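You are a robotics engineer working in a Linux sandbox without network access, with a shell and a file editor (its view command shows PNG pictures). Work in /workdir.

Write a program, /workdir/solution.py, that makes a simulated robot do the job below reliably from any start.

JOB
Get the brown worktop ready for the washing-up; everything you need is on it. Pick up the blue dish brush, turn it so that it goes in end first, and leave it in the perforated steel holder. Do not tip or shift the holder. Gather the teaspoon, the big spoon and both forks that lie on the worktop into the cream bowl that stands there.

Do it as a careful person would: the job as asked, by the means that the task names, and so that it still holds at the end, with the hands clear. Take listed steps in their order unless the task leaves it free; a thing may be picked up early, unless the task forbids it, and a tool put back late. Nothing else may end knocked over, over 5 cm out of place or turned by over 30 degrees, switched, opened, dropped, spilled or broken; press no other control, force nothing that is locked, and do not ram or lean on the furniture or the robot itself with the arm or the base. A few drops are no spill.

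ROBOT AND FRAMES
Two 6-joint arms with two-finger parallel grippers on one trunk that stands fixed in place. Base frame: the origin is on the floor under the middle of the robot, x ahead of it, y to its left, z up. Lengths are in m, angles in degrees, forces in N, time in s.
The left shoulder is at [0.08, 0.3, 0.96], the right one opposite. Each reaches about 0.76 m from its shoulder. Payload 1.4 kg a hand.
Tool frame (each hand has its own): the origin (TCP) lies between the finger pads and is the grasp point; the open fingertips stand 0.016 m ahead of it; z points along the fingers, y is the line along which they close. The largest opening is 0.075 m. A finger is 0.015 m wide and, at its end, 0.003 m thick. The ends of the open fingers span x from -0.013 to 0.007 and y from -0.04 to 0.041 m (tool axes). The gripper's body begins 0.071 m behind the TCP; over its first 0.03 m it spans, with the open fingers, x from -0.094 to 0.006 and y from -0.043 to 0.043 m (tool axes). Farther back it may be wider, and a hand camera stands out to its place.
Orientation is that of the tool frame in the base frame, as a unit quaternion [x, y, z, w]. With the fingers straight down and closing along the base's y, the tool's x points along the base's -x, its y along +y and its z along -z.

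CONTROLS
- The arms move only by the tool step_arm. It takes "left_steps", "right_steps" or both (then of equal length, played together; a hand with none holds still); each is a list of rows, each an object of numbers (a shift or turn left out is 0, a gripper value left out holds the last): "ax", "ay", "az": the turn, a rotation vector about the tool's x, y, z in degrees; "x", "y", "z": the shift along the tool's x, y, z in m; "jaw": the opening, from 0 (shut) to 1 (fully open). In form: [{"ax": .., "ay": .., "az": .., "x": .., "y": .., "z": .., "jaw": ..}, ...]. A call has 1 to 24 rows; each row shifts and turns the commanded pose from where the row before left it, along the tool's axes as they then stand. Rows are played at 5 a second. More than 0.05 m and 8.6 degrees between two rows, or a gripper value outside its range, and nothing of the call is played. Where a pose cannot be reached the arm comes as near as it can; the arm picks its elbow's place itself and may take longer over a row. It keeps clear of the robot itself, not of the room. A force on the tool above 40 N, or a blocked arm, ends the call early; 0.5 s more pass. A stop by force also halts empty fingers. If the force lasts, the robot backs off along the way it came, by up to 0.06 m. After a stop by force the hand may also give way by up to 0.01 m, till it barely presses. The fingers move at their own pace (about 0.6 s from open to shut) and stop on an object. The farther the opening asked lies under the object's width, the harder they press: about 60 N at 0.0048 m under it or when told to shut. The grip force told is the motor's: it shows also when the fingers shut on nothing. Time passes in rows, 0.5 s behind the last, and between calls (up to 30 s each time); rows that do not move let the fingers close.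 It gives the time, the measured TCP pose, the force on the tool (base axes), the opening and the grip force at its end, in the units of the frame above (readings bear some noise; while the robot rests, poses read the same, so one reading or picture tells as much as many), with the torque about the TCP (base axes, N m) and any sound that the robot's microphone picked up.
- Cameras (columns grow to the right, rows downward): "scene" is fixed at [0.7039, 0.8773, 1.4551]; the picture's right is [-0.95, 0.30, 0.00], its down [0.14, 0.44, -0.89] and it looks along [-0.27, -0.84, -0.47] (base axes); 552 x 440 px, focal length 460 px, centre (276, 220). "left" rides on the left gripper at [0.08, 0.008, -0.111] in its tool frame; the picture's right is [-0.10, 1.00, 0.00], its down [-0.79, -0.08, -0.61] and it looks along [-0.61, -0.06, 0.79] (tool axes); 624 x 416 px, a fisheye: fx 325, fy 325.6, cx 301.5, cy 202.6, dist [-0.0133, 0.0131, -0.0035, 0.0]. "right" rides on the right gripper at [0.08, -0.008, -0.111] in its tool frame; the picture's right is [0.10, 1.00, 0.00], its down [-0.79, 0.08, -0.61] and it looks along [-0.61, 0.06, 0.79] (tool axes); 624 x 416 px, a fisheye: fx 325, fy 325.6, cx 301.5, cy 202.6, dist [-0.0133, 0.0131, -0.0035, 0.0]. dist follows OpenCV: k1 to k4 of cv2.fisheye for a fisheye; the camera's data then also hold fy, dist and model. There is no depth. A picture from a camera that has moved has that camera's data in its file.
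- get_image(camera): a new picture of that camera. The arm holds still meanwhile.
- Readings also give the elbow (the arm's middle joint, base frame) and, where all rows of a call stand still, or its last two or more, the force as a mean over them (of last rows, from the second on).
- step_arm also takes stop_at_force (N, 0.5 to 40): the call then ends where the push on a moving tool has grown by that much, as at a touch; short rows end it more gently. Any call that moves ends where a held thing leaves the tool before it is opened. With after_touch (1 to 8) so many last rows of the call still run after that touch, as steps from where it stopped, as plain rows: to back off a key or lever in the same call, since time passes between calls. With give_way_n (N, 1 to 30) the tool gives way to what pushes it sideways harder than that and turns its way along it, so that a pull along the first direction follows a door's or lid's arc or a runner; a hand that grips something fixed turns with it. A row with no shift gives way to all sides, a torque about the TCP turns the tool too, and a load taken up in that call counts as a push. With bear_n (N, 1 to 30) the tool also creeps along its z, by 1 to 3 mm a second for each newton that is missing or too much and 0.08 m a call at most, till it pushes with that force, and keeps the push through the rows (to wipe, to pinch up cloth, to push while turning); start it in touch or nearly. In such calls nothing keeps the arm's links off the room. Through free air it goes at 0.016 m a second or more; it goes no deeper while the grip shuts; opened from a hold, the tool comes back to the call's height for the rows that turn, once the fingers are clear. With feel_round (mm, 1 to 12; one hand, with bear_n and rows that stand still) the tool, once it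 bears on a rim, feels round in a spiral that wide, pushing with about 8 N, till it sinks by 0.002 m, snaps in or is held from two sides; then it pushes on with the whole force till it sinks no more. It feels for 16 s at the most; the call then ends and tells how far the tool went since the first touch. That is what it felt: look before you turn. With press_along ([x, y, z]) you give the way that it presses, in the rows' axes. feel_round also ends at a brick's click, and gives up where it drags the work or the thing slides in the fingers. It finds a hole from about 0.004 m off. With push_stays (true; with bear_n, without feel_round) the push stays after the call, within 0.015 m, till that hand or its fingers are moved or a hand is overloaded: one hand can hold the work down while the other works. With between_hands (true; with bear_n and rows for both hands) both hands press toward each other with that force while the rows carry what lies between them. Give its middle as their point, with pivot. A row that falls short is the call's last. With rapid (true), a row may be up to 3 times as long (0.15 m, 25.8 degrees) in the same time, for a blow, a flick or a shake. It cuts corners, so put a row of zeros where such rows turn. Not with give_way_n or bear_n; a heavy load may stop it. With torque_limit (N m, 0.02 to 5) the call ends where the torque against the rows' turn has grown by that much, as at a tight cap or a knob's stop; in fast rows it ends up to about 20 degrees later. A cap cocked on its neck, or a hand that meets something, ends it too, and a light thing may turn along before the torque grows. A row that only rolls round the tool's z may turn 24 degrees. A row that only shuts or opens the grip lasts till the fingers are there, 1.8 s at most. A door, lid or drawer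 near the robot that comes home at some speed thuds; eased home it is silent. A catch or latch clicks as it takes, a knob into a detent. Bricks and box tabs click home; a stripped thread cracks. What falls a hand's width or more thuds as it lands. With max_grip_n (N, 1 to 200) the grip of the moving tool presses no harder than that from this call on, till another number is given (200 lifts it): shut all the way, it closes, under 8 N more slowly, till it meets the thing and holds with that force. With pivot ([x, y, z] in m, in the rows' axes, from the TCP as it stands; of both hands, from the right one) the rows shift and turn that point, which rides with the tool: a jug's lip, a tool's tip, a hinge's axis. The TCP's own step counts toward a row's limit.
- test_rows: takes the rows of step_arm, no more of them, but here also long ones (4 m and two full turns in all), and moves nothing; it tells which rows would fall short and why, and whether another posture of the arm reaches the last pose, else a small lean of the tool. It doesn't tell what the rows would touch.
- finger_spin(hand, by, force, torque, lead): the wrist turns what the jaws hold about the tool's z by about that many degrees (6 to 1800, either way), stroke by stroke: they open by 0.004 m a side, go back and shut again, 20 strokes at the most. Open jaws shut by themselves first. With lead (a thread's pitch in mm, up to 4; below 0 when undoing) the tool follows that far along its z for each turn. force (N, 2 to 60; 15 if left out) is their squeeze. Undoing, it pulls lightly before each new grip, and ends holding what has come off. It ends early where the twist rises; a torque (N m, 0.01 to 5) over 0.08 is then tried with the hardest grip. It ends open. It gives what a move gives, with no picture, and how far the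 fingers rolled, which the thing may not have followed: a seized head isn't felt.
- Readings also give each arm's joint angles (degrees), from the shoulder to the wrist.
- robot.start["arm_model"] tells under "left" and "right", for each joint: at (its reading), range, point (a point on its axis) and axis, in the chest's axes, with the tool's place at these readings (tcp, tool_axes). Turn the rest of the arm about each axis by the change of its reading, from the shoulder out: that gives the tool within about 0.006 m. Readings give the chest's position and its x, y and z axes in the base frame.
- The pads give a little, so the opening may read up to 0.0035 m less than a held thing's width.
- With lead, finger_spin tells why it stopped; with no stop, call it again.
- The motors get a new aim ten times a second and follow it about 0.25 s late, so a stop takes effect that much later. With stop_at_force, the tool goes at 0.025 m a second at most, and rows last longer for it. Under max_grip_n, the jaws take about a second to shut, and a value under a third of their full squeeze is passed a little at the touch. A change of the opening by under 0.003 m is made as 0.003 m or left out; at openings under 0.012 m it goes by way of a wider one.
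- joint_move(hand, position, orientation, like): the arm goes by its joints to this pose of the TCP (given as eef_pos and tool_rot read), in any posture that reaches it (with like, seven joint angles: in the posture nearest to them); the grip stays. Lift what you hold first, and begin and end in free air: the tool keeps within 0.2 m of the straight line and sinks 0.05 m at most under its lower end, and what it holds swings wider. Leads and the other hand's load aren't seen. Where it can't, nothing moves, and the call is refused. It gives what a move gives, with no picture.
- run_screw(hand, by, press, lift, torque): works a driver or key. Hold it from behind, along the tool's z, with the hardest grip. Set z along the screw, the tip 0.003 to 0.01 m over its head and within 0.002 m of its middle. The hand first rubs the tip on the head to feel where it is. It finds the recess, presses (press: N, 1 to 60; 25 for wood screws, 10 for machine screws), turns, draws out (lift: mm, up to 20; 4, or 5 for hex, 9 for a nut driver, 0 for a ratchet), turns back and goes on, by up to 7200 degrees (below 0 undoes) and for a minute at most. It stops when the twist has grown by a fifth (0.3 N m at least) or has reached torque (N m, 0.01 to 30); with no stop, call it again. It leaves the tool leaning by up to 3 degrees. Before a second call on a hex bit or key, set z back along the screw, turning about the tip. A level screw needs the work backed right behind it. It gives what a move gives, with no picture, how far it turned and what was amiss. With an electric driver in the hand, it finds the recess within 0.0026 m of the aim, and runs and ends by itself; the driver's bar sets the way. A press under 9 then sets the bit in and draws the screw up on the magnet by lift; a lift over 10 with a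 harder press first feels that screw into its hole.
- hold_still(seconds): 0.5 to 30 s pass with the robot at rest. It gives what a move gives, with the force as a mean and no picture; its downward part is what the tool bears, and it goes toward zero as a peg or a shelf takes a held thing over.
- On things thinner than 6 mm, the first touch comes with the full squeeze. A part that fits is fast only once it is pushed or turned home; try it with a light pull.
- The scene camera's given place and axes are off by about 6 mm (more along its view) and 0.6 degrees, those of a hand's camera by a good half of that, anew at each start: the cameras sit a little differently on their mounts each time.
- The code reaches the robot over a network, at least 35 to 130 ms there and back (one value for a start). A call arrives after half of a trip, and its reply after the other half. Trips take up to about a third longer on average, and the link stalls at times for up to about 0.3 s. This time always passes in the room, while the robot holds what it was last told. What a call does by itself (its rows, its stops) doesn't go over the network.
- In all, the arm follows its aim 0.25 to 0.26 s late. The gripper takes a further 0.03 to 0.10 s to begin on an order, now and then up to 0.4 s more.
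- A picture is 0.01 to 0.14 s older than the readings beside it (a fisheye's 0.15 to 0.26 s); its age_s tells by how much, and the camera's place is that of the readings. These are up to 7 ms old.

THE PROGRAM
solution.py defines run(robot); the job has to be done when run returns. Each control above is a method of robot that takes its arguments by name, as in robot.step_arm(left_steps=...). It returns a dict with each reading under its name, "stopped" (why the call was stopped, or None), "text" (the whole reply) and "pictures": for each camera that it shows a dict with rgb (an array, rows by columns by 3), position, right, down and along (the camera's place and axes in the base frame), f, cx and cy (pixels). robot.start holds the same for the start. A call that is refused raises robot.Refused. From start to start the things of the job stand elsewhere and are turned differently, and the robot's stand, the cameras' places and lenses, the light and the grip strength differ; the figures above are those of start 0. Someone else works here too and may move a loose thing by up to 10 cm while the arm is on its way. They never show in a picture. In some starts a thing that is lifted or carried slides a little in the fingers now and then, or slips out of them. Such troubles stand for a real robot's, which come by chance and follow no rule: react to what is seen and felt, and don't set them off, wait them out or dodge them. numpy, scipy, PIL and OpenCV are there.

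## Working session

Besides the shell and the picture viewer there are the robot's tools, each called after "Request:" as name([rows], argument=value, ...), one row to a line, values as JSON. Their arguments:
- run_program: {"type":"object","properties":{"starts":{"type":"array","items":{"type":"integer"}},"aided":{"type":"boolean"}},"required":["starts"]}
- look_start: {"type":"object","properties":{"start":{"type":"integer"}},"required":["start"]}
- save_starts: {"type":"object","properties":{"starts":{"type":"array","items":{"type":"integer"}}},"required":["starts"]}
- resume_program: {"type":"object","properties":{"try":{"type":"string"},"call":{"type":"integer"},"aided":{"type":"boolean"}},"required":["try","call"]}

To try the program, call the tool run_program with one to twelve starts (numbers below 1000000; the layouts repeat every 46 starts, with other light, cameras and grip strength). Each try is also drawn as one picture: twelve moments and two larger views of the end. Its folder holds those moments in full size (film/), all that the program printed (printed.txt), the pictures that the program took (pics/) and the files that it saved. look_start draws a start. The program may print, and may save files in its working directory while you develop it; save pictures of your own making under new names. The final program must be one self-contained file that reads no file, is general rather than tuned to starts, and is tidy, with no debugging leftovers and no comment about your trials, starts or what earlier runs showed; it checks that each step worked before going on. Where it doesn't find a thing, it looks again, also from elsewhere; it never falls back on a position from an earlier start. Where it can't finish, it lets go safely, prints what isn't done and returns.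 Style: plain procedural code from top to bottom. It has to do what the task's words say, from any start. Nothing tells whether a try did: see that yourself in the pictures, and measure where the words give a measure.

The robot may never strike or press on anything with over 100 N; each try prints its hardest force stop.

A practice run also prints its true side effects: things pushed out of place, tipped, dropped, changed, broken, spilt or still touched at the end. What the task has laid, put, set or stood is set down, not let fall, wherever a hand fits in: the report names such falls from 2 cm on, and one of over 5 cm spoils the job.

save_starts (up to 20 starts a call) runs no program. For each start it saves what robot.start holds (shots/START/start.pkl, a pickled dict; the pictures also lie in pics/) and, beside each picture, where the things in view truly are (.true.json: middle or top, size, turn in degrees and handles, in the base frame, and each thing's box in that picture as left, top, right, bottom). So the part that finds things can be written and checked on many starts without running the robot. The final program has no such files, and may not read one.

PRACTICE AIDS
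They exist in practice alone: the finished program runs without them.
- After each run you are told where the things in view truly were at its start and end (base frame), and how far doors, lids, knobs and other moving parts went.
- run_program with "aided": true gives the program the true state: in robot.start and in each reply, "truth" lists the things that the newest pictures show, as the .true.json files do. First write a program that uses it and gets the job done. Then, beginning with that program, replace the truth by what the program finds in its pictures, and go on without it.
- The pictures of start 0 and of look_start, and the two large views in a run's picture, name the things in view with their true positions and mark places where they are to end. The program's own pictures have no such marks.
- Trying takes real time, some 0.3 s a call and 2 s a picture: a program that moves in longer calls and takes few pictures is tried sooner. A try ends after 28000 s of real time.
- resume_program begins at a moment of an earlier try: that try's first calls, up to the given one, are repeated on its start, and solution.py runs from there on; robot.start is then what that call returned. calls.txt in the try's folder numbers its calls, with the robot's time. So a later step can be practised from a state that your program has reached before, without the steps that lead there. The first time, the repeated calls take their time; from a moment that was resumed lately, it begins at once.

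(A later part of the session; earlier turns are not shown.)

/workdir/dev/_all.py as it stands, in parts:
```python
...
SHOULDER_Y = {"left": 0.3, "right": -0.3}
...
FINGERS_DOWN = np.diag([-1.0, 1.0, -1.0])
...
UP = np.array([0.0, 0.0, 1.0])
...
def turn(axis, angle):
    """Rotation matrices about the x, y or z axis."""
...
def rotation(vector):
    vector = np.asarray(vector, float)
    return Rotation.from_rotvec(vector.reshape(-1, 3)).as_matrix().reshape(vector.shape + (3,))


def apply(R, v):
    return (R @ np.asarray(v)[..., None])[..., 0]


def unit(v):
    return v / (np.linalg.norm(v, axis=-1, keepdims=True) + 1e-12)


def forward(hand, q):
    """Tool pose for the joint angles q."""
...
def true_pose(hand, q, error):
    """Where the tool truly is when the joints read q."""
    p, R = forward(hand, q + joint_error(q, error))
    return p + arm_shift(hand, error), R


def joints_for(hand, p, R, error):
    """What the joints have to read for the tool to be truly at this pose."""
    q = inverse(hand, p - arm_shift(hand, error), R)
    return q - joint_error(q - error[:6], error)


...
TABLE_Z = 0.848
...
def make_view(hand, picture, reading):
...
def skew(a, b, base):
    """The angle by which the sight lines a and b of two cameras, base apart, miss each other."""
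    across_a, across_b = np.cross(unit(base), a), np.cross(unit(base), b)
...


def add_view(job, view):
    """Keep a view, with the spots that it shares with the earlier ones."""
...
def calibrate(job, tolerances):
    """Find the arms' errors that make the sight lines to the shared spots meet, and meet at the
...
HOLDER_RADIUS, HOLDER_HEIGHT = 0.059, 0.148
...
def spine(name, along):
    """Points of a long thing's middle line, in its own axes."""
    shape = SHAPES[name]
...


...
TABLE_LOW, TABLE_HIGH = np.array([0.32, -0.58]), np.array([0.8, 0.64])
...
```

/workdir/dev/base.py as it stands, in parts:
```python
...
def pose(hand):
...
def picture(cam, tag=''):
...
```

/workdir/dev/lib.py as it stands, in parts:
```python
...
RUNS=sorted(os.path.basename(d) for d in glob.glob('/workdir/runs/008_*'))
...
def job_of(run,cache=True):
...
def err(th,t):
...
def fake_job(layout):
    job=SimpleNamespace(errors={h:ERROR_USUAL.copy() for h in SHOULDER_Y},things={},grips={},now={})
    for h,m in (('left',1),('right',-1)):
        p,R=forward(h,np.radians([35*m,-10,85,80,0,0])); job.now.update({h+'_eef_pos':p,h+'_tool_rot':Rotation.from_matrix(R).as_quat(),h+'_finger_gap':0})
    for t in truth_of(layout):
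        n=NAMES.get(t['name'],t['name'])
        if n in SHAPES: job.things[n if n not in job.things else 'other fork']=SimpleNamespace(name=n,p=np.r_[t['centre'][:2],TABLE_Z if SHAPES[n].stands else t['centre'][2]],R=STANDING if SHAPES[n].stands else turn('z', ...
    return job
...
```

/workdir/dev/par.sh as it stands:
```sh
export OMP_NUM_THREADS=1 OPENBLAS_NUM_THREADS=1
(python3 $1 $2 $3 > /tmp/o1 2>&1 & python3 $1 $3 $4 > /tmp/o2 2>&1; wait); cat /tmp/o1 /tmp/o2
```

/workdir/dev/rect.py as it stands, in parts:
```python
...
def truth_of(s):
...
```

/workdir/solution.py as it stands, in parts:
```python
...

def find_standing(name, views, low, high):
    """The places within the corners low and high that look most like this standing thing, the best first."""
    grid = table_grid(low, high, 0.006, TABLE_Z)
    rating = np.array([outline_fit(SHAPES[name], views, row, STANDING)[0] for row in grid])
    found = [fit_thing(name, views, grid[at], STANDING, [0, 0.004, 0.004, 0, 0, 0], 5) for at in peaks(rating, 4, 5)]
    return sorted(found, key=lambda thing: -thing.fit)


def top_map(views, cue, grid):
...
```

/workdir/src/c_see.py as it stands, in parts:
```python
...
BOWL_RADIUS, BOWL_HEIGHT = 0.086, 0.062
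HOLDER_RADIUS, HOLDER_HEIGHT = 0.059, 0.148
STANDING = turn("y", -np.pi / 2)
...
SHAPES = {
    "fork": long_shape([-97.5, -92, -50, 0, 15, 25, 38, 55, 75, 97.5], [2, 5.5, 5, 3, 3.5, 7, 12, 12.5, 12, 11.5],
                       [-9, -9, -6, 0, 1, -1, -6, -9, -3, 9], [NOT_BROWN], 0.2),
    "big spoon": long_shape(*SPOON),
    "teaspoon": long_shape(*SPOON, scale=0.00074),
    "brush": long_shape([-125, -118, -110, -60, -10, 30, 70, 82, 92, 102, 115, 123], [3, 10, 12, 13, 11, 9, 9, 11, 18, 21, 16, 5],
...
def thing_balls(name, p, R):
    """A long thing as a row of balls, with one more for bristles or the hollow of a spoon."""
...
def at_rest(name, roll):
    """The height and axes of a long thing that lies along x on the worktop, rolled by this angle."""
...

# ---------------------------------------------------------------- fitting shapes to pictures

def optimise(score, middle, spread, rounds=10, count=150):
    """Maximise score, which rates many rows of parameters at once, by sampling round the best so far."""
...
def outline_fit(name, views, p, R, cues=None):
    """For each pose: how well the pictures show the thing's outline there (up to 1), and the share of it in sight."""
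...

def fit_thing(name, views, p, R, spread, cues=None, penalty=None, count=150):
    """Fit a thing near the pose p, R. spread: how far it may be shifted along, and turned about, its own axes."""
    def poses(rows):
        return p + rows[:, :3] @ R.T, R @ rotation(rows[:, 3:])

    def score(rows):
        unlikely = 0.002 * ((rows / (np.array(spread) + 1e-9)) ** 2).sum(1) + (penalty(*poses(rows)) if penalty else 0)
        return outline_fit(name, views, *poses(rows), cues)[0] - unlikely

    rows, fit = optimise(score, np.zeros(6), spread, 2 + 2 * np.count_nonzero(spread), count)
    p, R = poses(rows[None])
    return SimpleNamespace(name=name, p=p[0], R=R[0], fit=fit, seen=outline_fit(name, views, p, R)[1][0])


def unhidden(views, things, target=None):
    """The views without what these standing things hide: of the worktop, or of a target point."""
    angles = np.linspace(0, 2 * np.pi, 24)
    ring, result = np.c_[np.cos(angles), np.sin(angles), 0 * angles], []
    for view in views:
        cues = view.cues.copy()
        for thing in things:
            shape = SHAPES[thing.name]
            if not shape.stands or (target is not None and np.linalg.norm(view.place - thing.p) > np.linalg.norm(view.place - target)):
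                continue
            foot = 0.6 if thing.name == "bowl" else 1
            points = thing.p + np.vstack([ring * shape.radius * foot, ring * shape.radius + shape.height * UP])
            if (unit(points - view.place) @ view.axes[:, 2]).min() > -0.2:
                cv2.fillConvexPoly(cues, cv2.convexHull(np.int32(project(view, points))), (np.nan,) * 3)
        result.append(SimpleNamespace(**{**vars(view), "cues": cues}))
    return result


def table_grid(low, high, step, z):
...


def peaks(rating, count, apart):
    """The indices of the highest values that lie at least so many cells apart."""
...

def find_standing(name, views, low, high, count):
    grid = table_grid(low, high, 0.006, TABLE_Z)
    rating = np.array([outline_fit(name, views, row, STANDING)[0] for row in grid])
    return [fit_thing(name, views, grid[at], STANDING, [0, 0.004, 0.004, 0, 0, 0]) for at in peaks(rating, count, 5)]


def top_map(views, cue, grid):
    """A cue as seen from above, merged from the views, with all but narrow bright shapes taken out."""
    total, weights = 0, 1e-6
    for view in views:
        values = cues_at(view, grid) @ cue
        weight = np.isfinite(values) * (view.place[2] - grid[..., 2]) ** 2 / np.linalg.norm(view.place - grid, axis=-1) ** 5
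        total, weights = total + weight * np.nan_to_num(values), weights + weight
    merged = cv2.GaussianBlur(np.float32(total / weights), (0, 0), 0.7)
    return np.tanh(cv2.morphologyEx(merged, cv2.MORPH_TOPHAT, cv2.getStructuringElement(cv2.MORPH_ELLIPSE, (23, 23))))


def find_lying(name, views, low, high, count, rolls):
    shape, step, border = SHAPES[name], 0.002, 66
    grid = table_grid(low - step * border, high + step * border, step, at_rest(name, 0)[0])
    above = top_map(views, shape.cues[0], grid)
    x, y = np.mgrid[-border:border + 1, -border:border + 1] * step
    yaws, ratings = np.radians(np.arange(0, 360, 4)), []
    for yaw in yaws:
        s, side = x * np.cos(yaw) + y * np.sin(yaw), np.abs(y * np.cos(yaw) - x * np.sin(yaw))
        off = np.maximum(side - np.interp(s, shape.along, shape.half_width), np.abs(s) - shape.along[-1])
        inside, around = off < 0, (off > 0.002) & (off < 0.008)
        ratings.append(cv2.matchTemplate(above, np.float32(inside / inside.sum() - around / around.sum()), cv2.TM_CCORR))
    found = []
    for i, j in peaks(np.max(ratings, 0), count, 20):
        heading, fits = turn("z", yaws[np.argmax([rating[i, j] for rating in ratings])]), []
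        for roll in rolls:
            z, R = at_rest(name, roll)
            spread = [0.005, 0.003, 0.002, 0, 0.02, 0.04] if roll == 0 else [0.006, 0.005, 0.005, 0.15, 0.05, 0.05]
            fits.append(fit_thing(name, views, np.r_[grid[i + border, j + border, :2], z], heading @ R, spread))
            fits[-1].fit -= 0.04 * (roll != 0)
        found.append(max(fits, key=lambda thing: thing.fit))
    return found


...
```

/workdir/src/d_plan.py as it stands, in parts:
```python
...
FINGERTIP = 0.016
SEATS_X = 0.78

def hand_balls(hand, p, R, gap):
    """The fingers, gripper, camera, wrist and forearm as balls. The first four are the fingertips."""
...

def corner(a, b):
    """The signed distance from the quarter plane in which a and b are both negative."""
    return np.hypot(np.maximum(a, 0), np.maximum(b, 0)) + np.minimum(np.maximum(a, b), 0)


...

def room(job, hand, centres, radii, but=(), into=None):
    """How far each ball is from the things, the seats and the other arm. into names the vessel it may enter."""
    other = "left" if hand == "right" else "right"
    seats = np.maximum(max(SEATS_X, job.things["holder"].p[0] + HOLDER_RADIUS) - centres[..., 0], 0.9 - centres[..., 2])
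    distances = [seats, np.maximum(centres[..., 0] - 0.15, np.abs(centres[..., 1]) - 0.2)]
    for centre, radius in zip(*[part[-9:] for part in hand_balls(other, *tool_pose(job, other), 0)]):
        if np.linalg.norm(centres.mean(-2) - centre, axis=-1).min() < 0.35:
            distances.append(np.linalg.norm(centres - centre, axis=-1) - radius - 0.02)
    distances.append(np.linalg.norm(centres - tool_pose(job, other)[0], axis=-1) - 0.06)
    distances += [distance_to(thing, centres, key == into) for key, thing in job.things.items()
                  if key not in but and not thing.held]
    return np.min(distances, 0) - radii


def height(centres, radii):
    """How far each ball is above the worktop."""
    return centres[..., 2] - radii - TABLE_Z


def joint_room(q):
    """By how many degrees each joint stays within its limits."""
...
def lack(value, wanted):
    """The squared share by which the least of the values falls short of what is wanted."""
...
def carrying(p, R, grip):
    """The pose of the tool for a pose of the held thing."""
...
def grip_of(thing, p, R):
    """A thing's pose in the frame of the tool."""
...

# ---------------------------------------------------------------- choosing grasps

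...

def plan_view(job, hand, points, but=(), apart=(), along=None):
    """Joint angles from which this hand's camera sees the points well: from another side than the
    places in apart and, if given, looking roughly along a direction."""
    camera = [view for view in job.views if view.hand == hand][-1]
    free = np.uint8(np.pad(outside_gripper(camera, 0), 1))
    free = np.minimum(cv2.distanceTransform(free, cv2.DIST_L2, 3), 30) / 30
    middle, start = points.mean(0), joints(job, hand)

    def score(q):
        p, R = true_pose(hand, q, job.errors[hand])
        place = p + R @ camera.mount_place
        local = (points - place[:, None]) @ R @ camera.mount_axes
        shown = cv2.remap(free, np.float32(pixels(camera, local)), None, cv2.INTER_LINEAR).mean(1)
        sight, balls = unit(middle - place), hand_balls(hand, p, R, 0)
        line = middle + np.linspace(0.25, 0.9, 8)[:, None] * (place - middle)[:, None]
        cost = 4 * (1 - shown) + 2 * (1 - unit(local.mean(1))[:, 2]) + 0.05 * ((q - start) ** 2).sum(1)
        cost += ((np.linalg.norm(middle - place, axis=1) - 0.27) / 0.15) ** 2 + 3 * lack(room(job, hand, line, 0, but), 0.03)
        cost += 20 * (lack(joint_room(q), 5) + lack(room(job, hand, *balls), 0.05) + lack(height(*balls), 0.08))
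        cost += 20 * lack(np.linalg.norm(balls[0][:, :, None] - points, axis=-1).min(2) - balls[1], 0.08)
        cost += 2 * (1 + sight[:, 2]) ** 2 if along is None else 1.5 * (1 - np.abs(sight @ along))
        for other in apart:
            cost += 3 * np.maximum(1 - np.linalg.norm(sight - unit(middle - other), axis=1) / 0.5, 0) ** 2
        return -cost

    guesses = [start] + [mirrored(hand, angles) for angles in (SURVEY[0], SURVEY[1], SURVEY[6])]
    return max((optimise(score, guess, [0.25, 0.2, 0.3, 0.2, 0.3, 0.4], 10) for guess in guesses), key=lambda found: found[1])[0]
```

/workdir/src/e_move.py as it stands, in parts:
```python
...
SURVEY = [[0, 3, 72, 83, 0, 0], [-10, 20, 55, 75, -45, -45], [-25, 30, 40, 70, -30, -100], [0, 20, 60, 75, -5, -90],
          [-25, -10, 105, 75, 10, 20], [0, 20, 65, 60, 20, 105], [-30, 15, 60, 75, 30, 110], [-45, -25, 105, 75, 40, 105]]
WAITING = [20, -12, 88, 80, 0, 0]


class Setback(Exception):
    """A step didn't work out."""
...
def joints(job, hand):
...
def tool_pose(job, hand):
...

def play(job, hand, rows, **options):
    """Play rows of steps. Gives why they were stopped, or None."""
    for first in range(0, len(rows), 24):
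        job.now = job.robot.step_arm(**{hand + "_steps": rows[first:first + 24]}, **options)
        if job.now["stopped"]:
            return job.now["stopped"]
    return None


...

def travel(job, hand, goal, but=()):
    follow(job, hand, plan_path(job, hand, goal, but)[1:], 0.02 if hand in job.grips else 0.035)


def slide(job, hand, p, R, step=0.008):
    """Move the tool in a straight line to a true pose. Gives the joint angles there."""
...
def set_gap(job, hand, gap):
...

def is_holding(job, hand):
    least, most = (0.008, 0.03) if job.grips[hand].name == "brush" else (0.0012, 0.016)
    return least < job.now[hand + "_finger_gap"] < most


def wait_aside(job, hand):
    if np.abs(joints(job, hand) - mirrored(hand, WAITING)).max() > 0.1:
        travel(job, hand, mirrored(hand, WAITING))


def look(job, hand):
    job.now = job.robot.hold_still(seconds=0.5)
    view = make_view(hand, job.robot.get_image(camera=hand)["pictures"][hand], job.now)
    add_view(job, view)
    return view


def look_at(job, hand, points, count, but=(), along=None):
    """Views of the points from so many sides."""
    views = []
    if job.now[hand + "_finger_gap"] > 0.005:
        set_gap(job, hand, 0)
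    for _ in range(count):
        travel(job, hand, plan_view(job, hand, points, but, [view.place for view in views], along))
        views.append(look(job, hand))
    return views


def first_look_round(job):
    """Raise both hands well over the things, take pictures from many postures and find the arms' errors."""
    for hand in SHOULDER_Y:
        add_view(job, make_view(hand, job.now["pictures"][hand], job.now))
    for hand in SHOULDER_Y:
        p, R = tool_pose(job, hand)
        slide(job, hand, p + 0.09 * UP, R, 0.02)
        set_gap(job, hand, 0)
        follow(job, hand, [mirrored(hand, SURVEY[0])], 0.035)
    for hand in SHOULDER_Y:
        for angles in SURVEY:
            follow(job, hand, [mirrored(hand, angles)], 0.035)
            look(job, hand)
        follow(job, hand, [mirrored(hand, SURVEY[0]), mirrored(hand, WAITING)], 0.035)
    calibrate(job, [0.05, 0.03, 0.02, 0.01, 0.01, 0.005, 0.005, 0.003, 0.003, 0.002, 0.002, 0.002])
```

```bash
cd /workdir && python3 - <<'E'
s=open('src/c_see.py').read()
d=open('src/d_plan.py').read()
# geometry helpers move to the shapes section
a=d.index('def corner(a, b)'); b=d.index('def room(job')
d=d[:a]+d[b:]
geom='''def heading_of(R):
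    return np.arctan2(R[1, 0], R[0, 0])


def corner(a, b):
    """The signed distance from the quarter plane in which a and b are both negative."""
    return np.hypot(np.maximum(a, 0), np.maximum(b, 0)) + np.minimum(np.maximum(a, b), 0)


def distance_to(thing, points, hollow=False):
    """How far points are from a thing. Bowl and holder count as filled unless hollow is set."""
    shape = SHAPES[thing.name]
    if not shape.stands:
        local = (points - thing.p) @ thing.R
        along = np.clip(local[..., 0], shape.along[0], shape.along[-1])
        width, raised = np.interp(along, shape.along, shape.half_width), np.interp(along, shape.along, shape.raised)
        if thing.name == "brush":
            raised, width = raised - 0.008 * (along > 0.075), width + 0.006 * (along > 0.075)
            return np.sqrt((local[..., 0] - along) ** 2 + local[..., 1] ** 2 + (local[..., 2] - raised) ** 2) - width
        return corner(np.hypot(local[..., 0] - along, local[..., 1]) - width, np.abs(local[..., 2] - raised) - 0.002)
    out, z = np.hypot(points[..., 0] - thing.p[0], points[..., 1] - thing.p[1]), points[..., 2] - TABLE_Z
    solid = corner(out - shape.radius, z - shape.height)
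    if not hollow:
        return solid
    if thing.name == "bowl":
        inside = np.minimum(0.091 - np.hypot(out, np.minimum(z, BOWL_HEIGHT) - 0.099), z - 0.015)
    else:
        inside = np.minimum(HOLDER_RADIUS - 0.003 - out, z - 0.004)
    return np.where((inside > 0) & (z > shape.height), np.hypot(inside, solid), np.maximum(solid, inside))


def overlap(a, b):
    """Whether two finds claim the same place."""
    if SHAPES[a.name].stands and SHAPES[b.name].stands:
        return np.linalg.norm(a.p - b.p) < SHAPES[a.name].radius + SHAPES[b.name].radius - 0.01
    if SHAPES[a.name].stands:
        a, b = b, a
    return np.mean(distance_to(b, thing_balls(a.name, a.p, a.R)[0]) < 0.008) > 0.4


'''
m='# ---------------------------------------------------------------- fitting shapes to pictures'
s=s.replace(m,geom+m)

a=s.index('def fit_thing'); b=s.index('def unhidden')
s=s[:a]+'''def fit_thing(name, views, p, R, spread, frame=None, cues=None, penalty=None, count=150):
    """Fit a thing near the pose p, R. spread tells how far it may be shifted along, and turned about, the
    axes of a frame; unless one is given, that is level, with its x along the thing."""
    origin, axes = frame or (p, turn("z", heading_of(R)))

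    def poses(rows):
        turned = rotation(rows[:, 3:] @ axes.T)
        return origin + turned @ (p - origin) + rows[:, :3] @ axes.T, turned @ R

    def score(rows):
        unlikely = 0.002 * ((rows / (np.array(spread) + 1e-9)) ** 2).sum(1) + (penalty(*poses(rows)) if penalty else 0)
        return outline_fit(name, views, *poses(rows), cues)[0] - unlikely

    rows, fit = optimise(score, np.zeros(6), spread, 2 + 2 * np.count_nonzero(spread), count)
    found_p, found_R = poses(rows[None])
    return SimpleNamespace(name=name, p=found_p[0], R=found_R[0], fit=fit, seen=outline_fit(name, views, found_p, found_R)[1][0])


'''+s[b:]

a=s.index('def find_standing'); b=s.index('def top_map')
s=s[:a]+'''def find_standing(name, views, low, high):
    """Places that look like a standing thing, the likeliest first."""
    grid = table_grid(low, high, 0.006, TABLE_Z)
    rating = np.array([outline_fit(name, views, row, STANDING)[0] for row in grid])
    return [[SimpleNamespace(name=name, p=grid[at], R=STANDING)] for at in peaks(rating, 12, 5)]


'''+s[b:]
a=s.index('def find_lying')
s=s[:a]+'''def find_lying(name, views, low, high, rests):
    """Places that look like a long thing, the likeliest first, each with the ways in which it may lie there."""
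    shape, step, border = SHAPES[name], 0.002, 70
    grid = table_grid(low - step * border, high + step * border, step, rests[0][0])
    above = top_map(views, shape.cues[0], grid)
    x, y = np.mgrid[-border:border + 1, -border:border + 1] * step
    yaws, ratings = np.radians(np.arange(0, 360, 4)), []
    for yaw in yaws:
        s, side = x * np.cos(yaw) + y * np.sin(yaw), np.abs(y * np.cos(yaw) - x * np.sin(yaw))
        side, past = side - np.interp(s, shape.along, shape.half_width), np.abs(s) - shape.along[-1]
        parts = (side < 0) & (past < 0), (np.abs(side - 0.005) < 0.003) & (past < 0), (side < 0.003) & (np.abs(past - 0.01) < 0.005)
        pattern = sum(weight * part / part.sum() for weight, part in zip((1, -0.7, -0.3), parts))
        ratings.append(cv2.matchTemplate(above, np.float32(pattern), cv2.TM_CCORR))
    places = []
    for i, j in peaks(np.max(ratings, 0), 24, 15):
        yaw = yaws[np.argmax([rating[i, j] for rating in ratings])]
        places.append([SimpleNamespace(name=name, p=np.r_[grid[i + border, j + border, :2], z], R=turn("z", yaw + flip) @ R)
                       for z, R in rests for flip in (0, np.pi)])
    return sorted(places, key=lambda ways: -outline_fit(name, views, *map(np.array, zip(*[(way.p, way.R) for way in ways])))[0].max())


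def fit_on_worktop(thing, views):
    """Fit a thing near its pose. Its height is left free only if there are views from several sides."""
    rise, rolled = 0.002 if len(views) > 1 else 0.0005, thing.R[2, 2] < 0.9
    if SHAPES[thing.name].stands:
        return fit_thing(thing.name, views, thing.p, thing.R, [0.005, 0.005, 0, 0, 0, 0])
    return fit_thing(thing.name, views, thing.p, thing.R, [0.005, 0.004, rise * (1 + rolled), 0.1 * rolled, 10 * rise, 0.035])


def find(name, views, low, high, others, count, rests=None):
    """The poses on the worktop, between two corners and beside the other things, that look most like
    this thing, the best first. rests are the ways in which it may lie, if not the right way up."""
    if SHAPES[name].stands:
        places = find_standing(name, views, low, high)
    else:
        places = find_lying(name, views, low, high, rests or [at_rest(name, 0)])
    found = []
    for ways in places:
        if len(found) < count and not any(overlap(ways[0], other) for other in others + found):
            found.append(max((fit_on_worktop(way, views) for way in ways), key=lambda thing: thing.fit + 0.02 * thing.R[2, 2]))
    found = [thing for thing in found if thing.seen > 0.2 and not any(overlap(thing, other) for other in others)]
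    return sorted(found, key=lambda thing: -thing.fit)


'''
open('src/c_see.py','w').write(s); open('src/d_plan.py','w').write(d)
E
cat > dev/t_find.py <<'E'
from lib import *
for run in RUNS[int(sys.argv[1]):int(sys.argv[2])]:
    job=job_of(run); th=truth_of(int(run.split('start')[1])); out=run[9:]; known=[]
    for n in ['bowl','holder','brush','salt shaker','fork','big spoon','teaspoon']:
        V=job.views if n in('bowl','holder') else unhidden(job.views,known)
        big=n in('brush','bowl','holder','salt shaker')
        F=find(n,V,TABLE_LOW,TABLE_HIGH,known,2 if big else 6); known+=[F[0]]*big
        on=lambda f:min(np.linalg.norm(x['centre'][:2]-f.p[:2]) for x in th)<.05
        out+=f' | {n[:4]} '+' '.join(f"{f.fit*100:.0f}"+('*' if np.linalg.norm(err(th,f)[:2])<15 and abs(err(th,f)[3])<10 else '~' if on(f) else '') for f in F)
    print(out)
E
cd dev && time sh par.sh t_find.py 0 6 12; python3 -c "
from lib import *
import collections
print(collections.Counter(t['name'] for l in range(46) if l!=28 for t in truth_of(l)))"
```

```text
46 | bowl 80* 27 | hold 71* 42 | brus 66* 16 | salt 70* 52 | fork 71* 70* 49~ 41~ 19 16 | big  67* 54~ 53~ 29~ 6~ | teas 63* 46~ 39~ 38~ 18 10~
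47 | bowl 82* 28 | hold 65* 47 | brus 80* 14 | salt 63* 55 | fork 71* 64* 50~ 43~ 27 10 | big  60* 56~ 51~ 43~ 26 5 | teas 72* 54~ 40~ 29 14~ 11
49 | bowl 74* 39 | hold 79* 45 | brus 79* 18 | salt 68* 43 | fork 55* 53~ 47* 38~ 26 20 | big  70* 43~ 39~ 32~ 23 7~ | teas 62* 54~ 41~ 39~
54 | bowl 69* 29 | hold 71* 44 | brus 80* 18 | salt 67* 52 | fork 72* 66* 48~ 28~ 11 9 | big  63* 50~ 48~ 31~ 9 9 | teas 64* 45~ 38~ 36~ 19 16~
55 | bowl 82* 29 | hold 76* 43 | brus 82* 15 | salt 69* 50 | fork 57* 51~ 50* 42~ 11 9 | big  67* 48~ 43~ 41~ 5 | teas 69* 48~ 41~ 38~ 18 14
58 | bowl 83* 41 | hold 77* 44 | brus 80* 21 | salt 74* 49 | fork 76* 67* 54~ 34~ 30 12 | big  72* 58~ 45~ 36~ 9 | teas 55* 54~ 47~ 45~ 13 11
59 | bowl 78* 33 | hold 81* 45 | brus 75* 22 | salt 69* 48 | fork 74* 57* 47~ 47~ 37 28 | big  72* 51~ 45~ 35~ 35 17 | teas 69* 48~ 47 43~ 41~ 12
64 | bowl 66* 33 | hold 75* 48 | brus 75* 17 | salt 68* 60 | fork 65* 52* 45~ 25~ 18 15 | big  60* 42~ 39~ 21~ 5 | teas 52* 47~ 47~ 46~ 29 17
68 | bowl 84* 25 | hold 77* 40 | brus 77* 19 | salt 61* 46 | fork 68* 61* 43~ 34~ 13 8 | big  59* 55~ 53~ 30~ 9 9 | teas 74* 39~ 38~ 22 18~ 14
69 | bowl 84* 34 | hold 76* 43 | brus 69* 23 | salt 70* 55 | fork 73* 55* 47~ 25~ 20 16 | big  62* 51~ 44~ 23~ 10 | teas 60* 41~ 41~ 34~ 17
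76 | bowl 84* 30 | hold 82* 42 | brus 75* 20 | salt 72* 51 | fork 75* 66* 41~ 39~ 37 | big  60~ 53~ 41* 41~ | teas 71* 43~ 39~ 14 14 8
77 | bowl 84* 33 | hold 76* 42 | brus 75* 19 | salt 77* 55 | fork 68* 52~ 48* 31~ 21 17 | big  68* 51~ 34~ 31~ 20 | teas 66* 50~ 41~ 27~ 13 9~
Counter({'fork': 90, 'dish brush': 45, 'cutlery holder': 45, 'teaspoon': 45, 'spoon': 45, 'salt shaker': 45, 'bowl': 45})
real	2m3.339s
user	3m59.339s
sys	0m2.571s
```

```bash
cd /workdir && python3 - <<'E'
d=open('src/d_plan.py').read()
a=d.index('def room(job'); b=d.index('def height(')
d=d[:a]+'''def other_hand(hand):
    return "left" if hand == "right" else "right"


def room(job, hand, centres, radii, but=(), into=None):
    """How far each ball is from the things, the seats, the trunk and the other arm. into names the vessel it may enter."""
    back = max([SEATS_X] + [thing.p[0] + HOLDER_RADIUS for thing in job.things.values() if thing.name == "holder"])
    other = tool_pose(job, other_hand(hand))
    distances = [np.maximum(back - centres[..., 0], SEATS_Z - centres[..., 2]),
                 np.maximum(centres[..., 0] - 0.15, np.abs(centres[..., 1]) - 0.2),
                 np.linalg.norm(centres - other[0], axis=-1) - 0.06]
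    for centre, radius in zip(*[part[-9:] for part in hand_balls(other_hand(hand), *other, 0)]):
        if np.linalg.norm(centres.mean(-2) - centre, axis=-1).min() < 0.35:
            distances.append(np.linalg.norm(centres - centre, axis=-1) - radius - 0.02)
    distances += [distance_to(thing, centres, key == into) for key, thing in job.things.items() if key not in but]
    return np.min(distances, 0) - radii


'''+d[b:]
d=d.replace('SEATS_X = 0.78','SEATS_X, SEATS_Z = 0.78, 0.9')
a=d.index('# ---------------------------------------------------------------- choosing grasps'); b=d.index('def plan_view')
d=d[:a]+'''# ---------------------------------------------------------------- choosing grasps, places and viewpoints

OPENING = {"brush": 0.046, "fork": 0.028, "big spoon": 0.028, "teaspoon": 0.026}
GRASP_ZONE = {"brush": (0.045, 0.07), "fork": (-0.03, 0.012), "big spoon": (-0.03, 0.022), "teaspoon": (-0.02, 0.016)}
VESSEL = {"brush": "holder", "fork": "bowl", "big spoon": "bowl", "teaspoon": "bowl"}
HOVER = 0.07
CAMERA_PLACE = np.array([0.08, 0.0, -0.111])
TABLE_MIDDLE = np.array([0.54, 0.0, TABLE_Z])


def grasp_pose(thing, flip, rows):
    """Tool poses, and how far the fingertips reach past the thing, for rows of: place along the thing,
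    forward lean, sideways lean and skew."""
    along, forward_lean, side_lean, skewed = rows.T[:4]
    R = turn("z", heading_of(thing.R) + flip + skewed) @ turn("x", side_lean) @ turn("y", -forward_lean) @ FINGERS_DOWN
    target = thing.p + spine(thing.name, along) @ thing.R.T
    tips = np.array([[x, y * (OPENING[thing.name] / 2 + 0.002), FINGERTIP] for x in (-0.008, 0.007) for y in (-1, 1)])
    lowest = target[:, 2] + (R[:, 2] @ tips.T).min(1)
    back = np.maximum(TABLE_Z + 0.001 - lowest, 0) / np.maximum(-R[:, 2, 2], 0.3)
    return target - back[:, None] * R[..., 2], R, FINGERTIP - back


def grasp_cost(job, hand, key, flip, rows):
    """What speaks against these grasps: the limits they break, and lesser drawbacks. Also gives the grips."""
    thing = job.things[key]
    p, R, bite = grasp_pose(thing, flip, rows)
    low, high = GRASP_ZONE[thing.name]
    broken = lack(np.c_[rows[:, 0] - low, high - rows[:, 0]] + 0.004, 0.004) + lack(bite[:, None], 0.004)
    for back in 0, HOVER / 2, HOVER:
        at = p - back * R[..., 2]
        centres, radii = hand_balls(hand, at, R, OPENING[thing.name])
        broken = broken + lack(joint_room(joints_for(hand, at, R, job.errors[hand])), 4)
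        broken = broken + lack(room(job, hand, centres, radii, [key]), 0.008) + lack(height(centres, radii)[:, 18:], 0.015)
        broken = broken + lack(distance_to(thing, centres[:, 18:]) - radii[18:], 0.008)
    sight = p[:, None] + np.linspace(0.1, 0.9, 5)[:, None] * (at + R @ CAMERA_PLACE - p)[:, None]
    drawbacks = ((rows[:, 1:4] - [0.15, 0, 0]) ** 2 / np.radians([90, 35, 30]) ** 2).sum(1)
    drawbacks += lack(bite[:, None], 0.012) + 0.1 * ((2 * rows[:, 0] - low - high) / (high - low)) ** 2
    return broken, drawbacks + 0.3 * lack(room(job, hand, sight, 0, [key]), 0.01), grip_of(thing, p, R)


def upright_brush(holder, spin, lean, end):
    """Poses of the brush, head up, for a spin about itself, a lean in x and y, and a place of its
    handle's end counted from the middle of the holder's foot."""
    tail, neck = spine("brush", np.array([-0.125, 0.06]))
    R = rotation(np.c_[-lean[:, 1], lean[:, 0], 0 * spin]) @ turn("z", spin) @ Rotation.align_vectors([UP], [neck - tail])[0].as_matrix()
    return holder.p + end - R @ tail, R


def leaning_brush(holder, spin, way):
    """Poses of the brush at rest in the holder, leaning on the rim in these directions."""
    return upright_brush(holder, spin, 0.62 * way, np.c_[-0.045 * way, 0.012 + 0 * spin])


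def way_in(job, into, rows):
    """A held thing's poses on its way down to where it is let go. For the holder, rows are: spin, then lean
    and place of the handle's end above the rim, then the same at the bottom; else: heading, dip, roll and place."""
    if into == "holder":
        ends = [np.c_[rows[:, i:i + 4], np.full(len(rows), z)] for i, z in ((1, HOLDER_HEIGHT + 0.03), (5, 0.01))]
        return [upright_brush(job.things[into], rows[:, 0], at[:, :2], at[:, 2:]) for at in np.linspace(*ends, 6)]
    R = turn("z", rows[:, 0]) @ turn("y", rows[:, 1]) @ turn("x", rows[:, 2])
    p = rows[:, 3:6] + (job.things[into].p if into == "bowl" else TABLE_MIDDLE)
    return [(p + rise * UP, R) for rise in (0.05, 0.02, 0)]


def place_guess(into, heading):
    """Where the search for a way in begins, and how widely it looks."""
    if into == "holder":
        return [heading, -0.2, 0, 0, 0, -0.3, 0, 0.02, 0], [0.6, 0.2, 0.2, 0.01, 0.01, 0.2, 0.2, 0.015, 0.015]
    if into == "bowl":
        return [heading, 0.2, 0, -0.02 * np.cos(heading), -0.02 * np.sin(heading), 0.06], [0.6, 0.1, 0.15, 0.012, 0.012, 0.008]
    return [heading, 0, 0, 0, 0, 0.03], [0.6, 0.1, 0.2, 0.05, 0.25, 0.01]


def place_cost(job, hand, grip, into, rows, but=()):
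    """What speaks against these ways of putting the held thing into the holder, into the bowl or onto the worktop."""
    hand_margin, load_margin = {"holder": (0.012, 0.014), "bowl": (0.005, 0.005), "worktop": (0.015, 0.02)}[into]
    broken = 0
    for p, R in way_in(job, into, rows):
        tool_p, tool_R = carrying(p, R, grip)
        balls, (centres, radii) = hand_balls(hand, tool_p, tool_R, OPENING[grip.name]), thing_balls(grip.name, p, R)
        q = joints_for(hand, tool_p, tool_R, job.errors[hand])
        broken = broken + lack(joint_room(q), 4) + lack(room(job, hand, *balls, but, into), hand_margin)
        if into == "holder":
            centres[..., 2] = np.maximum(centres[..., 2], TABLE_Z + 0.04)
        broken = broken + 2 * lack(room(job, hand, centres, radii, but, into), load_margin)
    drawn_back = joints_for(hand, tool_p - 0.04 * tool_R[..., 2], tool_R, job.errors[hand])
    drawbacks = 0.2 * lack(joint_room(q), 15) + 0.03 * (q[:, 4:] ** 2).sum(1) + np.minimum(lack(joint_room(drawn_back), 4), 1)
    if into == "holder":
        drawbacks += 0.5 * (1 - np.hypot(*rows[:, 5:7].T) / 0.5) ** 2 + 0.5 * ((rows[:, 1:3] - rows[:, 5:7]) ** 2).sum(1)
        drawbacks += (rows[:, 3:5] ** 2).sum(1) / 0.05 ** 2
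        head = thing_balls("brush", *leaning_brush(job.things[into], rows[:, 0], unit(rows[:, 5:7])))[0][:, -1]
        for thing in job.things.values():
            if thing.name not in ("holder", "brush"):
                drawbacks += 1.5 * lack(np.linalg.norm(head - thing.p - [-0.02, 0, 0.2], axis=1)[:, None], 0.16)
        drawbacks += np.maximum(head[:, 0] - SEATS_X + 0.03, 0) / 0.05
    elif into == "bowl":
        along, across = apply(turn("z", -rows[:, 0]), rows[:, 3:6]).T[:2]
        drawbacks += (rows[:, 5] - 0.04) / 0.015 + ((along + 0.016) / 0.015) ** 2 + (across / 0.03) ** 2
        drawbacks += ((rows[:, 1] - 0.2) / 0.15) ** 2 + (rows[:, 2] / 0.7) ** 2
    else:
        broken = broken + lack(height(centres, radii), 0.003) + lack(height(*balls) + 0.003, 0.003)
        drawbacks += rows[:, 5] / 0.01 + ((rows[:, 3:5] / [0.04, 0.4]) ** 2).sum(1)
    return broken, drawbacks


def plan_grasp(job, key, earlier=None, place_weight=1):
    """The hand and grasp that best take a thing from the worktop and bring it into its vessel."""
    name = job.things[key].name

    def costs(hand, flip, rows):
        broken, drawbacks, grip = grasp_cost(job, hand, key, flip, rows)
        more_broken, more_drawbacks = place_cost(job, hand, grip, VESSEL[name], rows[:, 4:], [key])
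        return broken, more_broken, drawbacks + place_weight * more_drawbacks

    def refined(hand, flip, middle, spread, rounds):
        rows, score = optimise(lambda rows: -np.dot([6, 6 * place_weight, 1], costs(hand, flip, rows)), middle, spread, rounds)
        grasp_lack, place_lack, _ = np.ravel(costs(hand, flip, rows[None]))
        return SimpleNamespace(hand=hand, flip=flip, rows=rows, score=score, grasp_lack=grasp_lack, place_lack=place_lack,
                               place_weight=place_weight)

    spread = np.r_[0.01, 0.25, 0.15, 0.08, place_guess(VESSEL[name], 0)[1]]
    if earlier:
        return refined(earlier.hand, earlier.flip, earlier.rows, 0.15 * spread, 8)
    hands = [hand for hand, y in SHOULDER_Y.items() if abs(job.things[key].p[1] - y) < 0.55]
    plans = [refined(hand, flip, np.r_[np.mean(GRASP_ZONE[name]), 0.3, 0, 0, place_guess(VESSEL[name], heading)[0]], spread, 5)
             for hand in hands for flip in (0, np.pi) for heading in np.radians([0, 90, 180, 270])]
    plans = [refined(plan.hand, plan.flip, plan.rows, 0.4 * spread, 25) for plan in sorted(plans, key=lambda plan: -plan.score)[:5]]
    return max(plans, key=lambda plan: plan.score)


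def plan_place(job, hand, into, earlier=None):
    """The best way to put down what the hand holds: near the earlier one if that still works."""
    grip = job.grips[hand]

    def refined(middle, spread):
        rows, score = optimise(lambda rows: -np.dot([6, 1], place_cost(job, hand, grip, into, rows)), middle, spread, 20)
        return SimpleNamespace(into=into, rows=rows, score=score, lack=place_cost(job, hand, grip, into, rows[None])[0][0])

    plans = [] if earlier is None else [refined(earlier, 0.25 * np.array(place_guess(into, 0)[1]))]
    if not plans or plans[0].lack > 0.3:
        plans += [refined(*place_guess(into, heading)) for heading in np.radians(np.arange(0, 360, 45))]
    return max(plans, key=lambda plan: plan.score + 0.5 * (plan is plans[0]))


'''+d[b:]
open('src/d_plan.py','w').write(d)

e=open('src/e_move.py').read()
e=e.replace('''WAITING = [20, -12, 88, 80, 0, 0]
''','''WAITING = [20, -12, 88, 80, 0, 0]
# How far a joint's aim has to lead it before friction lets it move.
FRICTION = np.radians([0.25, 0.6, 0.4, 0.35, 0.35, 0.33])
''')
a=e.index('def play(job'); b=e.index('def travel(')
e=e[:a]+'''def play(job, hand, rows):
    """Play rows of steps, and check that they went through and that what is held is still there."""
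    for first in range(0, len(rows), 24):
        try:
            job.now = job.robot.step_arm(**{hand + "_steps": rows[first:first + 24]})
        except job.robot.Refused as refusal:
            raise Setback("a move of the %s hand was refused: %s" % (hand, refusal))
        check_grips(job)
        if job.now["stopped"]:
            raise Setback("the %s hand was stopped: %s" % (hand, job.now["stopped"]))


def check_grips(job):
    for hand, grip in list(job.grips.items()):
        least, most = (0.008, 0.03) if grip.name == "brush" else (0.0012, 0.016)
        job.last_places[grip.key] = tool_pose(job, hand)[0]
        if not least < job.now[hand + "_finger_gap"] < most:
            del job.grips[hand]
            raise Setback("the %s isn't in the fingers" % grip.key)


def rows_through(hand, path, step):
    """Rows that lead through the joint angles of path, at most step long each and easing out at the end."""
    p, R = forward(hand, path)
    turned = Rotation.from_matrix(np.swapaxes(R[:-1], 1, 2) @ R[1:]).magnitude()
    effort = np.r_[0, np.cumsum(np.maximum(np.linalg.norm(np.diff(p, axis=0), axis=1) / step, turned / min(8 * step, 0.12)))]
    easing = min(effort[-1] / 2, 0.4)
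    marks = np.r_[np.linspace(0, effort[-1] - easing, int(effort[-1] - easing) + 2), effort[-1]]
    p, R = forward(hand, np.transpose([np.interp(marks, effort, angles) for angles in path.T]))
    back = np.swapaxes(R[:-1], 1, 2)
    steps = np.c_[apply(back, np.diff(p, axis=0)), Rotation.from_matrix(back @ R[1:]).as_rotvec(degrees=True)]
    return [dict(zip(("x", "y", "z", "ax", "ay", "az"), row)) for row in steps.tolist()]


def follow(job, hand, path, step):
    """Move through the joint angles of path, with each joint's aim leading it by its friction."""
    path = np.vstack([joints(job, hand), path])
    path = np.vstack([np.linspace(a, b, 10, endpoint=False) for a, b in zip(path, path[1:])] + [path[-1]])
    leads = [job.leads[hand]]
    for change in np.diff(path, axis=0):
        leads.append(np.clip(leads[-1] + 4 * change, -FRICTION, FRICTION))
    job.leads[hand] = np.zeros(6)
    play(job, hand, rows_through(hand, path + leads, step))
    job.leads[hand] = np.clip(path[-1] + leads[-1] - joints(job, hand), -FRICTION, FRICTION)
    FRIC(job, hand, path, step)  # DBG


def settle(job, hand, goal, within):
    """Take out what the soft joints have fallen short by."""
    for _ in range(4):
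        (p, R), (wanted_p, wanted_R) = forward(hand, joints(job, hand)), forward(hand, goal)
        miss = np.linalg.norm(p - wanted_p) + 0.05 * Rotation.from_matrix(R.T @ wanted_R).magnitude()
        if miss < within:
            return
        follow(job, hand, [goal], 0.006)
    if miss > 0.015:
        raise Setback("the %s hand doesn't get where it should" % hand)


'''+e[b:]
a=e.index('def is_holding')
e=e[:a]+'''def wait_aside(job, hand):
    if np.abs(joints(job, hand) - mirrored(hand, WAITING)).max() > 0.1:
        travel(job, hand, mirrored(hand, WAITING))


def look(job, hand):
    job.now = job.robot.hold_still(seconds=0.5)
    view = make_view(hand, job.robot.get_image(camera=hand)["pictures"][hand], job.now)
    add_view(job, view)
    check_grips(job)
    return view


def look_at(job, hand, points, count, but=(), along=None):
    """Views of the points from so many sides, with the fingers shut to keep them out of the picture."""
    views = []
    for _ in range(count):
        travel(job, hand, plan_view(job, hand, points, but, [view.place for view in views], along))
        if job.now[hand + "_finger_gap"] > 0.005:
            set_gap(job, hand, 0)
        views.append(look(job, hand))
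    return views


def first_look_round(job):
    """Raise both hands well over the things, take pictures from many postures and find the arms' errors."""
    for hand in SHOULDER_Y:
        add_view(job, make_view(hand, job.now["pictures"][hand], job.now))
    for hand in SHOULDER_Y:
        p, R = tool_pose(job, hand)
        slide(job, hand, p + 0.09 * UP, R, 0.02)
        set_gap(job, hand, 0)
        follow(job, hand, [mirrored(hand, SURVEY[0])], 0.035)
    for hand in SHOULDER_Y:
        for angles in SURVEY:
            follow(job, hand, [mirrored(hand, angles)], 0.035)
            look(job, hand)
        follow(job, hand, [mirrored(hand, SURVEY[0]), mirrored(hand, WAITING)], 0.035)
    calibrate(job, [0.05, 0.03, 0.02, 0.01, 0.01, 0.005, 0.005, 0.003, 0.003, 0.002, 0.002, 0.002])
    return list(job.views)


def look_round(job):
    """New views of the whole worktop, from those postures for which there is room."""
    views = []
    for hand in SHOULDER_Y:
        wait_aside(job, other_hand(hand))
        set_gap(job, hand, 0)
        for goal in (mirrored(hand, angles) for angles in SURVEY):
            if room(job, hand, *hand_balls(hand, *true_pose(hand, goal, job.errors[hand]), 0)).min() > 0.04:
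                travel(job, hand, goal)
                views.append(look(job, hand))
    return views


'''
open('src/e_move.py','w').write(e)
E
cat > dev/t_plan3.py <<'E'
from lib import *
CUT=['teaspoon','big spoon','fork','other fork']
for l in range(int(sys.argv[1]),int(sys.argv[2])):
    if l==28: continue
    job=fake_job(l); t=time.time(); pl=plan_grasp(job,'brush'); r=pl.rows[4:]
    (p,),(R,)=leaning_brush(job.things['holder'],r[:1],unit(r[None,5:7])); job.things['brush'].p,job.things['brush'].R=p,R
    out=f"{l:2d} B {pl.hand[0]} {pl.grasp_lack:.1f}/{pl.place_lack:.1f} dir {np.degrees(np.arctan2(r[6],r[5])):4.0f} lean {np.degrees(np.hypot(*r[5:7])):2.0f}"
    for k in CUT:
        pl=plan_grasp(job,k); r=pl.rows[4:]; al,ac=(turn('z',-r[0])@r[3:6])[:2]*1e3
        out+=f" | {pl.hand[0]} {pl.grasp_lack:.1f}/{pl.place_lack:.1f} h{np.degrees(r[0])%360:3.0f} d{np.degrees(r[1]):2.0f} {al:3.0f},{ac:3.0f},{r[5]*1e3:2.0f}"
        (p,),(R,)=way_in(job,'bowl',r[None])[-1]; job.things[k].p,job.things[k].R=p-.005*UP,R
    print(out,f'{time.time()-t:.0f}s',flush=True)
E
cd dev && sed -i 's/\[35\*m,-10,85,80,0,0\]/[20*m,-12,88,80,0,0]/' lib.py && time sh par.sh t_plan3.py 0 8 16
```

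```text
 0 B r 0.1/1.8 dir  -76 lean 15 | r 0.0/0.0 h216 d13  -9, -0,48 | r 0.0/0.0 h 63 d11 -24,  0,60 | l 0.0/0.0 h161 d 9 -20, -4,69 | l 0.0/0.0 h339 d 9 -20, -7,69 25s
 1 B r 0.0/0.0 dir -112 lean 26 | l 0.0/0.0 h 12 d13  -9,  0,48 | l 0.0/0.0 h282 d11 -24,  1,60 | l 0.0/0.0 h 44 d 9 -21, -8,67 | l 0.0/0.0 h168 d 9 -20,  1,69 28s
 2 B r 0.0/0.0 dir  169 lean 25 | r 0.0/0.0 h246 d13  -9,  0,48 | r 0.0/0.0 h 24 d11 -24,  0,60 | l 0.0/0.0 h287 d 8 -20,  3,68 | l 0.0/0.0 h108 d10 -20,  8,70 24s
 3 B r 0.0/0.0 dir  125 lean 24 | r 0.0/0.0 h112 d13  -9, -1,48 | r 0.0/0.0 h 33 d11 -24,  0,60 | l 0.0/0.0 h142 d 9 -20, -5,68 | l 0.0/0.0 h277 d 9 -19, -1,71 25s
 4 B r 0.0/0.0 dir   64 lean 14 | l 0.0/0.0 h122 d13  -9,  1,48 | r 0.0/0.0 h215 d11 -24,  0,59 | l 0.0/0.0 h146 d 9 -20, -4,68 | l 0.0/0.0 h146 d 9 -19, -2,74 25s
 5 B r 0.0/0.0 dir  155 lean 24 | r 0.0/0.0 h338 d13  -9, -1,48 | r 0.0/0.0 h 42 d11 -24,  0,59 | r 0.0/0.0 h137 d 9 -20, -0,70 | r 0.0/0.0 h199 d 9 -19, -7,74 26s
 6 B r 0.0/0.0 dir  -89 lean 25 | r 0.0/0.0 h211 d13  -9, -1,48 | r 0.0/0.0 h166 d10 -23, -0,60 | l 0.0/0.0 h299 d 9 -21, -7,68 | r 0.0/0.0 h213 d 9 -18,  6,75 25s
 7 B r 0.0/0.0 dir  146 lean 24 | r 0.0/0.0 h208 d13  -9,  0,48 | r 0.0/0.0 h353 d11 -23,  0,60 | l 0.0/0.0 h327 d 9 -22,-10,66 | l 0.0/0.0 h 58 d 8 -20,  4,67 24s
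 8 B r 0.0/0.0 dir  -91 lean 27 | r 0.0/0.0 h134 d13  -9,  1,48 | r 0.0/0.0 h 27 d11 -24, -0,59 | l 0.0/0.0 h243 d 9 -22,  7,67 | l 0.0/0.0 h145 d10 -20, -3,70 27s
 9 B r 0.0/0.0 dir  125 lean 26 | r 0.0/0.0 h223 d13  -9,  0,48 | r 0.0/0.0 h 70 d11 -23, -1,60 | l 0.0/0.0 h 25 d 9 -21, -7,68 | l 0.0/0.0 h  8 d10 -19,  1,74 27s
10 B r 0.0/0.0 dir  -98 lean 27 | r 0.0/0.0 h196 d13  -9,  1,48 | r 0.0/0.0 h 41 d10 -23,  0,60 | l 0.0/0.0 h158 d 9 -21, -7,68 | l 0.0/0.0 h171 d 9 -19, -2,74 24s
11 B r 0.0/0.0 dir  -65 lean 27 | r 0.0/0.0 h137 d13  -9,  2,48 | r 0.0/0.0 h 38 d11 -24, -0,59 | l 0.0/0.0 h349 d 9 -20, -4,68 | l 0.0/0.0 h347 d 9 -19,  2,74 25s
12 B r 0.0/0.0 dir  112 lean 26 | r 0.0/0.0 h205 d13  -9, -1,48 | r 0.0/0.0 h160 d11 -23,  1,60 | r 0.0/0.0 h 51 d10 -21,  2,68 | l 0.0/0.0 h309 d 9 -20, -7,73 24s
13 B r 0.0/0.0 dir  123 lean 25 | r 0.0/0.0 h205 d13  -9, -0,48 | r 0.0/0.0 h  1 d11 -24, -1,60 | r 0.0/0.0 h 96 d 9 -21, -3,67 | l 0.0/0.0 h108 d10 -19,  0,73 26s
14 B r 0.0/0.0 dir  139 lean 24 | r 0.0/0.0 h 82 d13  -9,  1,48 | r 0.0/0.0 h  8 d11 -24,  0,59 | l 0.0/0.0 h311 d 9 -21, -6,68 | l 0.0/0.0 h131 d 9 -22, -7,67 23s
15 B r 0.0/0.0 dir -113 lean 24 | r 0.0/0.0 h201 d13  -9, -0,48 | r 0.0/0.0 h 48 d11 -24,  1,59 | l 0.0/0.0 h158 d10 -21, -6,69 | l 0.0/0.0 h313 d 6 -18, -4,69 25s
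real	3m23.183s
user	6m40.371s
sys	0m0.107s
```

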